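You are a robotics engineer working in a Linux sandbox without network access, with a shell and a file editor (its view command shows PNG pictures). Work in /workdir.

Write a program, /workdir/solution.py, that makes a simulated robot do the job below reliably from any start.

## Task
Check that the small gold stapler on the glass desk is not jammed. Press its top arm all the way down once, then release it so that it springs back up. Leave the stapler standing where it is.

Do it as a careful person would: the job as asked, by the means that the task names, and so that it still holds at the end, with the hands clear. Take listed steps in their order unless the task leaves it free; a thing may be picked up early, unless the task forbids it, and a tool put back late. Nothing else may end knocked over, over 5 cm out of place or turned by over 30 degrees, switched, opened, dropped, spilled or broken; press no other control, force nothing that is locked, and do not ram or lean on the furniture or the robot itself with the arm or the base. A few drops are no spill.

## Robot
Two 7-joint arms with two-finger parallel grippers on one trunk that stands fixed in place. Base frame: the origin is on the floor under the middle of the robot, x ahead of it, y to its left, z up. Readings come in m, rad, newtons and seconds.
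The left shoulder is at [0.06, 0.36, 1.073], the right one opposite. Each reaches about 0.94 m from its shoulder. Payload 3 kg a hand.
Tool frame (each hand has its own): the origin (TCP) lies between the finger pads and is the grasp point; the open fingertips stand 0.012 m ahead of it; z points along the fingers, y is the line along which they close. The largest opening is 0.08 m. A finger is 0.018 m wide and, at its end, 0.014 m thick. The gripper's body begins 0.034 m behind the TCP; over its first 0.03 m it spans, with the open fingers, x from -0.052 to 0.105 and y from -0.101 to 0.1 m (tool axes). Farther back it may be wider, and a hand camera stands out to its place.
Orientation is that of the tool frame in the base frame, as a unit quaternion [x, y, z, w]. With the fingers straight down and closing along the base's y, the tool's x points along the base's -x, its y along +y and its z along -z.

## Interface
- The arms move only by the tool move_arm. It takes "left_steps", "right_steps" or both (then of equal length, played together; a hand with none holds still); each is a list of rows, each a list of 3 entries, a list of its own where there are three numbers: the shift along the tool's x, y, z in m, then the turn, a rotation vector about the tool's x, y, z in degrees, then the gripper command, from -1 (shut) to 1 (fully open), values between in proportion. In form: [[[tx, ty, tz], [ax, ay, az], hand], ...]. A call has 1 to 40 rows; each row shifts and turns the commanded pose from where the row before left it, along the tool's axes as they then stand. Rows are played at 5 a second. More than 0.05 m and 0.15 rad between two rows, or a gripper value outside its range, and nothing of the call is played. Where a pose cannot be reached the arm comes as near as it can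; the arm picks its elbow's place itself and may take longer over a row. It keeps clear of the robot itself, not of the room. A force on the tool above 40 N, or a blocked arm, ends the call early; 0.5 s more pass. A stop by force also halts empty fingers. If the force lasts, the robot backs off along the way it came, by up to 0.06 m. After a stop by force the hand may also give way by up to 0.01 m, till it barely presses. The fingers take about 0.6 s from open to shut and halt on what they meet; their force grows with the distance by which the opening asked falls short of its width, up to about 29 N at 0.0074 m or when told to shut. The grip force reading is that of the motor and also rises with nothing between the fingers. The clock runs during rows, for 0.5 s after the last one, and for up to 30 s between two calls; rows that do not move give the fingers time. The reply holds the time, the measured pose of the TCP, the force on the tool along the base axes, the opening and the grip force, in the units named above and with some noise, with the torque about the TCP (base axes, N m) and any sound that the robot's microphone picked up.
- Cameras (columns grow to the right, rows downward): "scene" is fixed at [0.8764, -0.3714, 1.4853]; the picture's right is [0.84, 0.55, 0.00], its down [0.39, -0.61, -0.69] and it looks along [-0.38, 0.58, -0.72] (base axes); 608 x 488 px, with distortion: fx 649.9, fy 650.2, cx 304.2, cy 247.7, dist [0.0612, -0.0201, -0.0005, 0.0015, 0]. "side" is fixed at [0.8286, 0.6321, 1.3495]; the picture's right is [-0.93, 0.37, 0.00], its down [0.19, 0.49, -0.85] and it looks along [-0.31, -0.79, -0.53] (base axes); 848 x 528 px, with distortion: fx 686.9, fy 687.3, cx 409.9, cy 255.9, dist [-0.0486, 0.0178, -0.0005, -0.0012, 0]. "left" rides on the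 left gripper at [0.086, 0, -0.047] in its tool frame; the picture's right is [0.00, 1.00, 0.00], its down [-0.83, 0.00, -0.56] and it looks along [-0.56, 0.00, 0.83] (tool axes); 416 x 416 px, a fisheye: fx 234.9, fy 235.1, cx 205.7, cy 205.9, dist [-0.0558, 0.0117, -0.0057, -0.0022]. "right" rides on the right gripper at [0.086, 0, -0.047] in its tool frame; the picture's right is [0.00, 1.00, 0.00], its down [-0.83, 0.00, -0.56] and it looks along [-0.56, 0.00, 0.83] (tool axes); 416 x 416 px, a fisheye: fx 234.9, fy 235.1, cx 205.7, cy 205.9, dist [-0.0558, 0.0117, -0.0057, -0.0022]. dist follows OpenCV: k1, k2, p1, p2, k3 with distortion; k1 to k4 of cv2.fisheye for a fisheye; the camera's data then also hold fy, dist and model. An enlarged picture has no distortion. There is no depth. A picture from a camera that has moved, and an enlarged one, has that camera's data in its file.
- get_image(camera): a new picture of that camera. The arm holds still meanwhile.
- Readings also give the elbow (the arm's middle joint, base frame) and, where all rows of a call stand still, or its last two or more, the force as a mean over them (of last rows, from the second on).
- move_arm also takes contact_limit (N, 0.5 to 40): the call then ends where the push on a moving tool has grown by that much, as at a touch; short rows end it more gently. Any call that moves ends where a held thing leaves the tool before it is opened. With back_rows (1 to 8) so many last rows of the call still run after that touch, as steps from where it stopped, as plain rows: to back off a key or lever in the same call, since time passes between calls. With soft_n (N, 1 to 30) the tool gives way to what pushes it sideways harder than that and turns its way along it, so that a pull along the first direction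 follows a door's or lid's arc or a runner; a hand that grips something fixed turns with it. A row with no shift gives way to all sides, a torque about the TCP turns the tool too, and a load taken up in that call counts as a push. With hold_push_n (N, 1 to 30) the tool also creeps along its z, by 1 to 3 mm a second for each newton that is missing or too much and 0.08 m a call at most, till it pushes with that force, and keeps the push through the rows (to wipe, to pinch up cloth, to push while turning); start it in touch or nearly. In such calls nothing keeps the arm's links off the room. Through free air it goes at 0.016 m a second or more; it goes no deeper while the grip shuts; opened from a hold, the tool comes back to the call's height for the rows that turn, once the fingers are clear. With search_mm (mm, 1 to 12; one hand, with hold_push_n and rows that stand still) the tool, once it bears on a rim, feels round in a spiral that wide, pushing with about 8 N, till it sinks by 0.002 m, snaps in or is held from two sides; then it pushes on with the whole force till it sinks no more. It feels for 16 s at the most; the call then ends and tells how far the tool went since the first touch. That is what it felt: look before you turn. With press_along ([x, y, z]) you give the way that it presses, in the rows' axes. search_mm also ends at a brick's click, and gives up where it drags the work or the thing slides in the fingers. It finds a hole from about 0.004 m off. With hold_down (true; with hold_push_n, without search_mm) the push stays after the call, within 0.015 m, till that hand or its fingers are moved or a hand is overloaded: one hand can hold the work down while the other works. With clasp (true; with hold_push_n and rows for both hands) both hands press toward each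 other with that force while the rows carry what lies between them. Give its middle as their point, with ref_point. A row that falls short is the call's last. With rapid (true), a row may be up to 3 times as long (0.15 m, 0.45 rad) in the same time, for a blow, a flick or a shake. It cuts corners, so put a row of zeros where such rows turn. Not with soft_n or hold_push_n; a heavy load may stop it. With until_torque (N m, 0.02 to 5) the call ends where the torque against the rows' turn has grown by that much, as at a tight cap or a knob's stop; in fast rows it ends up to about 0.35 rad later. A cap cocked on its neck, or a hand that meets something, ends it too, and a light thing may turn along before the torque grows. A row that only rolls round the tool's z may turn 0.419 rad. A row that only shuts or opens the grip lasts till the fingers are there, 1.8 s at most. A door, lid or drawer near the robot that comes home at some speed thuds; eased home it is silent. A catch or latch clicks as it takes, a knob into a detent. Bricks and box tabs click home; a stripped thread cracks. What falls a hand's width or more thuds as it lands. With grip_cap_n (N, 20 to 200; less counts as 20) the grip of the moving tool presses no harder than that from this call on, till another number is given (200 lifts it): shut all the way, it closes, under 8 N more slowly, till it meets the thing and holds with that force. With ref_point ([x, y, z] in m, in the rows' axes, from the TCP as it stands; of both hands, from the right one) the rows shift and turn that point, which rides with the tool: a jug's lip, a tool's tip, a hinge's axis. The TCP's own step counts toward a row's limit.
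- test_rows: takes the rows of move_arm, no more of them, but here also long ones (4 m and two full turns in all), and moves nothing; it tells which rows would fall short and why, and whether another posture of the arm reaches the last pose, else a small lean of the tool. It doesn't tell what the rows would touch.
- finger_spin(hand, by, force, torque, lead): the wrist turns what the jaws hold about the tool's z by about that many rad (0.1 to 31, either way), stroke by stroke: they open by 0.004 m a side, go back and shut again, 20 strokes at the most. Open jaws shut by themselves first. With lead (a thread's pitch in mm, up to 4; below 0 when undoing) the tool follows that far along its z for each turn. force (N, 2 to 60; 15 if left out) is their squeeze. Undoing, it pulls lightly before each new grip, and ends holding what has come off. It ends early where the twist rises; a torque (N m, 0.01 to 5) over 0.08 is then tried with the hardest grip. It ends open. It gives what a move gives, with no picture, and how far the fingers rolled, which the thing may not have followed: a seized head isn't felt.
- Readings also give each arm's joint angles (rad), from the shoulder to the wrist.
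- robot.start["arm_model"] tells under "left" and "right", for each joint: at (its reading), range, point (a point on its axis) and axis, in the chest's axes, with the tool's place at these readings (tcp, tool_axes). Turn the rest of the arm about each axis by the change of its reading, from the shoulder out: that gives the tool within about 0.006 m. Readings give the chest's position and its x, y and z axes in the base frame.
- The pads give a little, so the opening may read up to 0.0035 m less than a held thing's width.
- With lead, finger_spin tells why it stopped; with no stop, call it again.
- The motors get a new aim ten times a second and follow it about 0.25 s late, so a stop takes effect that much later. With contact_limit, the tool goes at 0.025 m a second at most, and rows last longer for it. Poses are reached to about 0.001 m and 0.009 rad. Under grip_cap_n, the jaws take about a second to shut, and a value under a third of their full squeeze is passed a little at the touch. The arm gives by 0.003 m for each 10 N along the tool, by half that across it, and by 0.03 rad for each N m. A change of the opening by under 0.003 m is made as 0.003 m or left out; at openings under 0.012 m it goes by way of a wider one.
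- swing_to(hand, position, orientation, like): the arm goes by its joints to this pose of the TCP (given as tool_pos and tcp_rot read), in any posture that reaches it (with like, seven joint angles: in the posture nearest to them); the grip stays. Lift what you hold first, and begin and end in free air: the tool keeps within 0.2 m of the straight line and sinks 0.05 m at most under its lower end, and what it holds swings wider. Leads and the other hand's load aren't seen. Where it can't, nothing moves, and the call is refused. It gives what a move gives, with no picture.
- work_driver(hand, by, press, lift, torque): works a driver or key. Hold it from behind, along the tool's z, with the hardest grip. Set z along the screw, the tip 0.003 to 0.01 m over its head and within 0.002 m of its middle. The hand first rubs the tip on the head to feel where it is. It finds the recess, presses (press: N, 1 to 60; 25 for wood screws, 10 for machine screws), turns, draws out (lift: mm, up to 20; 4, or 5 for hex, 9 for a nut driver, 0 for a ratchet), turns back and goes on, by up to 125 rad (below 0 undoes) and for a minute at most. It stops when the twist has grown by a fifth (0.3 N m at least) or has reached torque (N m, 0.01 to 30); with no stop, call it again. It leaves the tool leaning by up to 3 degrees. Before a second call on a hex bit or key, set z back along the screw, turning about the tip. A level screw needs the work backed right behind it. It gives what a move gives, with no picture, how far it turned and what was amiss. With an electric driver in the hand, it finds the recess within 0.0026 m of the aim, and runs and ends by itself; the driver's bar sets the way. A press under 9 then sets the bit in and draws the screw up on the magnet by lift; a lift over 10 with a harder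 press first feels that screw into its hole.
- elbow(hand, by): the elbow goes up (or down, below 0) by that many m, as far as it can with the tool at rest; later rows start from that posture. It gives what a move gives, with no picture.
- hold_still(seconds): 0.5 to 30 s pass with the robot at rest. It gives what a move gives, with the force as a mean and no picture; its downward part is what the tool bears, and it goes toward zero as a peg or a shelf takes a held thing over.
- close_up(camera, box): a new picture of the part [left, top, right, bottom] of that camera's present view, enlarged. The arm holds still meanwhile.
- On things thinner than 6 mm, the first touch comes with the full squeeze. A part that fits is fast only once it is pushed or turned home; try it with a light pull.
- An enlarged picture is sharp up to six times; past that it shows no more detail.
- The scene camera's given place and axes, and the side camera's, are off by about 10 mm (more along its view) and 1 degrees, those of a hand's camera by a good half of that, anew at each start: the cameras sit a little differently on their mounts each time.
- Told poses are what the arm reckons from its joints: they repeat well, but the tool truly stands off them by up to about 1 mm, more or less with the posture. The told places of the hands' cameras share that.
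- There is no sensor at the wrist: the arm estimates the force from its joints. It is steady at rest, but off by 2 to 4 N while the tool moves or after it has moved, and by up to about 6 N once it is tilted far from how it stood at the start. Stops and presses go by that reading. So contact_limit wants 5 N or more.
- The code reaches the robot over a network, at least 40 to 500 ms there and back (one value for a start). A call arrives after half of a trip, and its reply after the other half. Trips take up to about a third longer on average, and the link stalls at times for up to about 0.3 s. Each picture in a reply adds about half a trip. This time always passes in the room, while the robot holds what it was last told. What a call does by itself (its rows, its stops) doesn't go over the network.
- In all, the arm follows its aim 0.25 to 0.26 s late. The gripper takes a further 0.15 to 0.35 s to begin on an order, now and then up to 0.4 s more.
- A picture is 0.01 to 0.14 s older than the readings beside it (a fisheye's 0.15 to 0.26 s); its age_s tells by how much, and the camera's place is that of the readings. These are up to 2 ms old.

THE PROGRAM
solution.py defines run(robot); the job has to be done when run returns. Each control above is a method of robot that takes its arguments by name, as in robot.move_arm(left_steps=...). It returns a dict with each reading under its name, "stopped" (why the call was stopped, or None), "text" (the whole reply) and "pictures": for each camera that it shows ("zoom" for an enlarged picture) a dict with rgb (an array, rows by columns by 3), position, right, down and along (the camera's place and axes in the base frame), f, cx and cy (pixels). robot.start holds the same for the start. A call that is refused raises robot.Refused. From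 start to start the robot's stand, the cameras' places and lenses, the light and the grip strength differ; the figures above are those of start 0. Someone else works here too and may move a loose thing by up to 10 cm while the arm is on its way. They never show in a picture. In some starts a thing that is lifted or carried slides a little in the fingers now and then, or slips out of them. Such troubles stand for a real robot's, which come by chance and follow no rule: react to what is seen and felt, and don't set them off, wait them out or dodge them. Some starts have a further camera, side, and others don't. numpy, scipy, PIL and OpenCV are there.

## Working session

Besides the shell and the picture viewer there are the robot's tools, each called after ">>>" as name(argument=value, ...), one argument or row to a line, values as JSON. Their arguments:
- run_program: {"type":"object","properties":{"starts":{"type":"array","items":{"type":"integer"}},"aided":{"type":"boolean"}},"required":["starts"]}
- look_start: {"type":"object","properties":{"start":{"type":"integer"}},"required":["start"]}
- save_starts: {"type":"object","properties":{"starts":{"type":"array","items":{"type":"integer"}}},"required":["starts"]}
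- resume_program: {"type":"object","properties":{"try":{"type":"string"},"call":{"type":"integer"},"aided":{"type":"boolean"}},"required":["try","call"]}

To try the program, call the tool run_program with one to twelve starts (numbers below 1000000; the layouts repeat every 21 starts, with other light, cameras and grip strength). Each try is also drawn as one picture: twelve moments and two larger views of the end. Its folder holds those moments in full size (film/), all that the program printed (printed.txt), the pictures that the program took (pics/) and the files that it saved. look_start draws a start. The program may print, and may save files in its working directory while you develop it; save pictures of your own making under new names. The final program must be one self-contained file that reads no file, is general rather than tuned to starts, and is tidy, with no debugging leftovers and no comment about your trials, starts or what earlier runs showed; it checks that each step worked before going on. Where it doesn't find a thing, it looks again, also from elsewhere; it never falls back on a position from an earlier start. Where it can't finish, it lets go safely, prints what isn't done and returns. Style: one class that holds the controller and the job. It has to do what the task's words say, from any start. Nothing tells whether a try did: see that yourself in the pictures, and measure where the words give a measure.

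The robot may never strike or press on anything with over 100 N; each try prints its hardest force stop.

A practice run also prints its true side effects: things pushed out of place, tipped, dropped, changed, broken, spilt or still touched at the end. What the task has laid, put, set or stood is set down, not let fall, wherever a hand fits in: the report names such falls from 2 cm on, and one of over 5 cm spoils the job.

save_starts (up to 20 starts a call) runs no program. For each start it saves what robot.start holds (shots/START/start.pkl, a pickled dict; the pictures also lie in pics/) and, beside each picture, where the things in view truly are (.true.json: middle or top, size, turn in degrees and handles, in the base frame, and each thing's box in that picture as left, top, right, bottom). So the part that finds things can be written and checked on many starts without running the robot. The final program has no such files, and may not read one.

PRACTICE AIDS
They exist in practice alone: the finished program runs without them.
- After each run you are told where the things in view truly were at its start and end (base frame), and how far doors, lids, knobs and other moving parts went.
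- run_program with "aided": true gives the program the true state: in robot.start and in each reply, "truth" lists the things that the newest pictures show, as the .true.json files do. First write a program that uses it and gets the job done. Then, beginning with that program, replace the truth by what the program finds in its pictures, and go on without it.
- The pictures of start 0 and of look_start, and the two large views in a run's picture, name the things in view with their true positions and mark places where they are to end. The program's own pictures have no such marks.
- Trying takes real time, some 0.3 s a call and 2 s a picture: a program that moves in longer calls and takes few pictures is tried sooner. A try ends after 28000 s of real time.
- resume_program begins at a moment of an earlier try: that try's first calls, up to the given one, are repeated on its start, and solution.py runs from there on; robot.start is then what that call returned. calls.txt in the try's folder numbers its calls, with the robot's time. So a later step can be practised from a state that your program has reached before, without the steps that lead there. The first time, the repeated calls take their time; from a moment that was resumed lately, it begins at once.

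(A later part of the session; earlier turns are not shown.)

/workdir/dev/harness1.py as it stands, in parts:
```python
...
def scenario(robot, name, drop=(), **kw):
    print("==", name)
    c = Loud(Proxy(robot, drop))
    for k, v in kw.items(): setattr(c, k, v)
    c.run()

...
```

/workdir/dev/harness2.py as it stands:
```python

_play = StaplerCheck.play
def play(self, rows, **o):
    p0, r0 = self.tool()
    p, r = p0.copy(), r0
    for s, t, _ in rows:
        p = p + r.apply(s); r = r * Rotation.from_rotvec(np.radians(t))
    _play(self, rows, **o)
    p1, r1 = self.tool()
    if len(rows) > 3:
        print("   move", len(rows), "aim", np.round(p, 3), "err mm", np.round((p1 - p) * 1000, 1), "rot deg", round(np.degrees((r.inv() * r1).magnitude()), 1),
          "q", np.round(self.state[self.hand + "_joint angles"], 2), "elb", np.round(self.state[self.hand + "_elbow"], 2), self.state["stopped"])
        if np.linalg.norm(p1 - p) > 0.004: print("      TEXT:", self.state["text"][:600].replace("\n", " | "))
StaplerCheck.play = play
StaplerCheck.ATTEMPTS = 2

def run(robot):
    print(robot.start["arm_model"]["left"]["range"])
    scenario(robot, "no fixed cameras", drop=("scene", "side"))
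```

```bash
cd /workdir && cp dev/v1.py solution.py; for s in 1 2; do echo "##### $s"; grep -v TEXT runs/008_start$s/printed.txt | cut -c1-200; done; grep TEXT runs/008_start1/printed.txt | grep -o "left hand[^|]*"; python - <<'EOF'
import pickle, numpy as np
np.set_printoptions(precision=3, suppress=True, linewidth=200)
for i in range(20):
    d=pickle.load(open(f'/workdir/shots/{i}/start.pkl','rb'))
    print(i, np.array(d['left_tool_pos']), np.array(d['left_joint angles']), np.array(d['right_tool_pos']), np.array(d['right_joint angles']))
print({k:np.array(v) for k,v in d['arm_model']['left'].items()})
print({k:np.array(v) for k,v in d['arm_model']['right'].items()})
print(d.keys())
EOF
```

```text
##### 1
[[-2.86234, 2.86234], [-1.72788, 1.72788], [-2.86234, 2.86234], [0.10472, 3.03687], [-2.86234, 2.86234], [-0.57596, 3.12414], [-3.64774, 2.07694]]
== no fixed cameras
   move 12 aim [0.553 0.315 1.008] err mm [ 0.  -0.1  0. ] rot deg 0.1 q [ 0.16 -0.08 -0.06  2.34 -0.01  0.88 -3.13] elb [0.12 0.36 1.4 ] None
   move 12 aim [0.553 0.315 1.023] err mm [ 0.2  0.5 -0.2] rot deg 0.4 q [ 1.44 -0.53 -1.5   2.83 -0.2  -0.53 -3.66] elb [0.12 0.52 1.35] None
   move 7 aim [0.656 0.217 0.98 ] err mm [-9.6  9.4  4. ] rot deg 2.3 q [ 2.85 -0.22 -2.52  2.43  0.49 -0.27 -3.66] elb [0.2  0.35 1.37] None
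  side left [0.891 0.093 0.779 1.051] -> [0.886 0.097 0.783 4.205] True
   move 12 aim [0.833 0.114 0.86 ] err mm [-179.2  108.3  117.9] rot deg 3.3 q [ 2.84 -0.26 -2.52  2.41  0.47 -0.28 -3.65] elb [0.21 0.36 1.36] None
  top -> [0.8878 0.0967 0.7945 4.2109]
   move 13 aim [0.873 0.069 0.869] err mm [-211.6  149.1  104.8] rot deg 9.0 q [ 2.86 -0.28 -2.53  2.38  0.46 -0.27 -3.66] elb [0.22 0.36 1.36] None
Not done: the rows must be a list of 1 to 40 entries
   move 6 aim [0.662 0.219 1.008] err mm [ 0.7 -0.5 -0.4] rot deg 0.0 q [ 2.88 -0.19 -2.56  2.37  0.48 -0.18 -3.64] elb [0.19 0.35 1.37] None
   move 9 aim [0.553 0.315 1.009] err mm [-0.7  0.6 -0.8] rot deg 0.5 q [ 2.41  0.12 -2.33  2.34  0.12  0.88 -3.23] elb [0.11 0.33 1.39] None
##### 2
[[-2.86234, 2.86234], [-1.72788, 1.72788], [-2.86234, 2.86234], [0.10472, 3.03687], [-2.86234, 2.86234], [-0.57596, 3.12414], [-3.64774, 2.07694]]
== no fixed cameras
   move 12 aim [0.554 0.203 1.052] err mm [-0.1  0.1 -0.2] rot deg 0.2 q [ 0.3  -0.06  0.01  2.2   0.    1.01 -3.14] elb [0.12 0.34 1.39] None
   move 12 aim [0.555 0.203 1.052] err mm [ 0.3 -0.   0.2] rot deg 0.2 q [ 1.57 -0.84 -1.4   2.52 -2.34  0.37 -1.58] elb [0.14 0.59 1.29] None
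   move 7 aim [0.672 0.165 0.981] err mm [-0.4 -0.1  0.1] rot deg 0.4 q [ 2.19 -0.76 -1.87  2.13 -1.76  0.47 -1.94] elb [0.26 0.51 1.28] None
  side left [0.888 0.047 0.805 1.044] -> [0.89  0.047 0.805 4.188] True
   move 10 aim [0.84  0.066 0.882] err mm [0.4 0.3 0.2] rot deg 0.2 q [ 2.8  -1.31 -2.09  1.3  -1.71  0.56 -2.31] elb [0.38 0.4  1.12] None
  top -> [0.8901 0.0485 0.794  4.1877]
   move 4 aim [0.874 0.022 0.869] err mm [-9.3 11.1  3.9] rot deg 0.6 q [ 2.86 -1.72 -1.59  1.09 -2.05  0.86 -2.58] elb [0.38 0.37 1.02] None
   move 14 aim [0.874 0.022 0.824] err mm [-9.1 11.1 44.9] rot deg 0.7 q [ 2.86 -1.72 -1.59  1.08 -2.06  0.85 -2.58] elb [0.38 0.37 1.02] None
   move 9 aim [0.865 0.033 0.929] err mm [-0.6 -0.3 -0.4] rot deg 0.0 q [ 2.85 -1.52 -1.73  1.12 -1.83  0.82 -2.54] elb [0.39 0.37 1.08] None
  hover False None
   move 11 aim [0.666 0.17  0.981] err mm [-0.8 -0.  -0.6] rot deg 0.4 q [ 2.06 -1.22 -1.63  2.19 -1.96  0.86 -2.07] elb [0.27 0.59 1.18] None
  side left [0.89  0.049 0.794 4.188] -> [0.889 0.044 0.805 4.187] True
   move 11 aim [0.839 0.063 0.882] err mm [ 0.8  1.1 -0.1] rot deg 0.3 q [ 2.71 -1.52 -1.82  1.32 -1.96  0.74 -2.37] elb [0.38 0.42 1.07] None
  top -> [0.8901 0.0485 0.7959 4.1876]
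   move 4 aim [0.874 0.022 0.871] err mm [-9.3 11.4  3.3] rot deg 0.8 q [ 2.86 -1.72 -1.58  1.09 -2.06  0.86 -2.57] elb [0.38 0.37 1.02] None
   move 14 aim [0.874 0.022 0.826] err mm [-9.8 11.4 43.9] rot deg 0.6 q [ 2.86 -1.73 -1.59  1.08 -2.05  0.86 -2.57] elb [0.38 0.37 1.02] None
   move 9 aim [0.864 0.033 0.93 ] err mm [0.5 0.  0.3] rot deg 0.1 q [ 2.85 -1.52 -1.72  1.12 -1.83  0.83 -2.55] elb [0.39 0.37 1.08] None
  hover False None
Not done: the fingertip could not be set on the stapler's arm
   move 12 aim [0.864 0.033 1.01 ] err mm [-0.1 -0.3 -0.7] rot deg 0.0 q [ 2.84 -1.42 -1.66  1.13 -1.75  0.93 -2.59] elb [0.38 0.37 1.11] None
   move 16 aim [0.554 0.203 1.052] err mm [-0.2 -0.6 -0.1] rot deg 0.4 q [ 2.05 -1.22 -1.29  2.1  -1.13  1.62 -2.38] elb [0.26 0.58 1.2 ] None
left hand out of reach, approached as far as the arm can: row 6 (row 6: joint 1, 7 at its end (1 is at the shoulder); short by 0.014 m and 0.035 rad) 
left hand out of reach, approached as far as the arm can: row 1 (row 1: joint 1, 7 at its end (1 is at the shoulder); short by 0.013 m and 0.017 rad) 
left hand out of reach, approached as far as the arm can: row 1 (row 1: joint 1, 7 at its end (1 is at the shoulder); short by 0.014 m and 0.017 rad) 
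0 [0.464 0.261 1.034] [ 0.103 -0.358  0.133  2.546  0.058  0.951  0.195] [ 0.521 -0.148  1.084] [ 0.342 -0.131  0.086  2.187  0.014  1.084  0.421]
1 [0.553 0.315 1.008] [ 0.037 -0.079  0.054  2.335  0.005  0.885  0.087] [ 0.593 -0.143  0.978] [ 0.316  0.188  0.073  2.079 -0.019  0.874  0.398]
2 [0.554 0.203 1.052] [ 0.208 -0.065  0.098  2.196  0.007  1.011  0.3  ] [ 0.612 -0.24   1.047] [ 0.134  0.075  0.08   2.04  -0.009  1.026  0.22 ]
3 [0.489 0.169 1.033] [ 0.304 -0.187  0.112  2.384  0.026  0.942  0.4  ] [ 0.595 -0.181  1.034] [ 0.23   0.086  0.094  2.059 -0.009  0.997  0.33 ]
4 [0.51  0.314 0.985] [ 0.019 -0.166  0.082  2.499  0.019  0.806  0.087] [ 0.51  -0.137  1.066] [ 0.358 -0.127  0.099  2.231  0.016  1.038  0.45 ]
5 [0.62  0.296 0.986] [ 0.087  0.141  0.028  2.119 -0.005  0.88   0.117] [ 0.642 -0.246  1.01 ] [ 0.112  0.195  0.086  1.979 -0.021  0.967  0.206]
6 [0.548 0.226 1.027] [ 0.138 -0.073  0.127  2.274  0.012  0.939  0.26 ] [ 0.495 -0.179  0.983] [ 0.304 -0.108  0.091  2.442  0.01   0.806  0.389]
7 [0.463 0.274 1.014] [ 0.096 -0.339  0.113  2.588  0.051  0.888  0.173] [ 0.527 -0.132  0.982] [ 0.374  0.03   0.08   2.279 -0.002  0.831  0.457]
8 [0.545 0.254 1.031] [ 0.112 -0.103  0.101  2.299  0.014  0.949  0.206] [ 0.488 -0.24   1.067] [ 0.126 -0.305  0.14   2.41   0.049  1.035  0.234]
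9 [0.6   0.335 1.029] [0.047 0.024 0.    2.152 0.    0.967 0.045] [ 0.634 -0.263  1.024] [ 0.108  0.148  0.059  2.007 -0.01   0.988  0.175]
10 [0.519 0.223 0.981] [ 0.166 -0.08   0.124  2.416  0.014  0.805  0.279] [ 0.516 -0.185  1.059] [ 0.264 -0.162  0.099  2.288  0.017  1.016  0.353]
11 [0.587 0.237 0.989] [ 0.147  0.079  0.084  2.196 -0.009  0.869  0.236] [ 0.637 -0.28   0.984] [ 0.105  0.199  0.035  2.046 -0.009  0.897  0.143]
12 [0.473 0.247 1.023] [ 0.127 -0.302  0.136  2.527  0.051  0.915  0.225] [ 0.525 -0.211  1.008] [ 0.216 -0.096  0.093  2.356  0.012  0.881  0.3  ]
13 [0.454 0.259 1.081] [ 0.099 -0.443  0.14   2.496  0.068  1.087  0.194] [ 0.616 -0.217  0.994] [ 0.176  0.162  0.077  2.068 -0.016  0.909  0.262]
14 [0.569 0.241 1.046] [ 0.098 -0.049  0.131  2.194  0.007  0.995  0.225] [ 0.546 -0.211  1.022] [ 0.213 -0.059  0.084  2.274  0.005  0.925  0.295]
15 [0.465 0.232 1.016] [ 0.164 -0.304  0.141  2.548  0.054  0.894  0.264] [ 0.603 -0.157  1.056] [ 0.269  0.108  0.093  1.974 -0.01   1.059  0.365]
16 [0.623 0.298 0.996] [ 0.096  0.136  0.014  2.098 -0.002  0.906  0.112] [ 0.497 -0.247  0.976] [ 0.168 -0.148  0.087  2.508  0.017  0.78   0.241]
17 [0.539 0.253 1.   ] [ 0.134 -0.077  0.086  2.36   0.009  0.86   0.211] [ 0.474 -0.235  0.978] [ 0.178 -0.209  0.117  2.567  0.035  0.782  0.267]
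18 [0.547 0.291 1.042] [ 0.082 -0.133  0.058  2.299  0.01   0.974  0.133] [ 0.515 -0.185  1.042] [ 0.267 -0.147  0.096  2.316  0.017  0.972  0.353]
19 [0.472 0.258 1.076] [ 0.091 -0.38   0.141  2.454  0.059  1.066  0.195] [ 0.588 -0.197  1.04 ] [ 0.216  0.047  0.086  2.094 -0.005  1.     0.304]
{'at': array([ 0.091, -0.38 ,  0.142,  2.454,  0.06 ,  1.066,  0.195]), 'range': array([[-2.862,  2.862],
       [-1.728,  1.728],
       [-2.862,  2.862],
       [ 0.105,  3.037],
       [-2.862,  2.862],
       [-0.576,  3.124],
       [-3.648,  2.077]]), 'point': array([[ 0.06 ,  0.36 ,  0.   ],
       [ 0.06 ,  0.36 ,  0.   ],
       [-0.057,  0.371,  0.293],
       [ 0.018,  0.352,  0.324],
       [ 0.386,  0.275,  0.21 ],
       [ 0.386,  0.275,  0.21 ],
       [ 0.472,  0.258,  0.103]]), 'axis': array([[ 0.   ,  0.   , -1.   ],
       [ 0.091,  0.996,  0.   ],
       [ 0.369, -0.034, -0.929],
       [ 0.221,  0.974,  0.052],
       [-0.858,  0.169,  0.485],
       [ 0.193,  0.981,  0.   ],
       [ 0.001, -0.   ,  1.   ]]), 'slides': array([False, False, False, False, False, False, False]), 'tcp': array([0.472, 0.258, 0.003]), 'tool_axes': array([[-1.   , -0.001,  0.001],
       [-0.001,  1.   ,  0.   ],
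       [-0.001,  0.   , -1.   ]])}
{'at': array([ 0.217,  0.047,  0.085,  2.094, -0.005,  1.   ,  0.304]), 'range': array([[-2.862,  2.862],
       [-1.728,  1.728],
       [-2.862,  2.862],
       [ 0.105,  3.037],
       [-2.862,  2.862],
       [-0.576,  3.124],
       [-3.648,  2.077]]), 'point': array([[ 0.06 , -0.36 ,  0.   ],
       [ 0.06 , -0.36 ,  0.   ],
       [ 0.075, -0.357,  0.316],
       [ 0.153, -0.332,  0.312],
       [ 0.504, -0.223,  0.174],
       [ 0.504, -0.223,  0.174],
       [ 0.588, -0.196,  0.067]]), 'axis': array([[ 0.   ,  0.   ,  1.   ],
       [-0.215,  0.977,  0.   ],
       [ 0.046,  0.01 ,  0.999],
       [-0.297,  0.955,  0.004],
       [ 0.803,  0.252, -0.54 ],
       [-0.299,  0.954,  0.   ],
       [ 0.   ,  0.   , -1.   ]]), 'slides': array([False, False, False, False, False, False, False]), 'tcp': array([ 0.588, -0.196, -0.033]), 'tool_axes': array([[-1.,  0., -0.],
       [ 0.,  1.,  0.],
       [ 0.,  0., -1.]])}
dict_keys(['stopped', 'text', 'time_s', 'left_tool_pos', 'left_tcp_rot', 'left_wrist_force', 'left_moment', 'left_opening', 'left_grip_force', 'left_joint angles', 'left_elbow', 'right_tool_pos', 'right_tcp_rot', 'right_wrist_force', 'right_moment', 'right_opening', 'right_grip_force', 'right_joint angles', 'right_elbow', 'chest position', 'chest axes', 'pictures', 'arm_model'])
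```

```bash
cd /workdir && cat > dev/harness3.py <<'EOF'

def run(robot):
    scenario(robot, "plain")
EOF
cat dev/v1.py dev/harness1.py dev/harness2.py dev/harness3.py > solution.py
```

```text
(no output)
```

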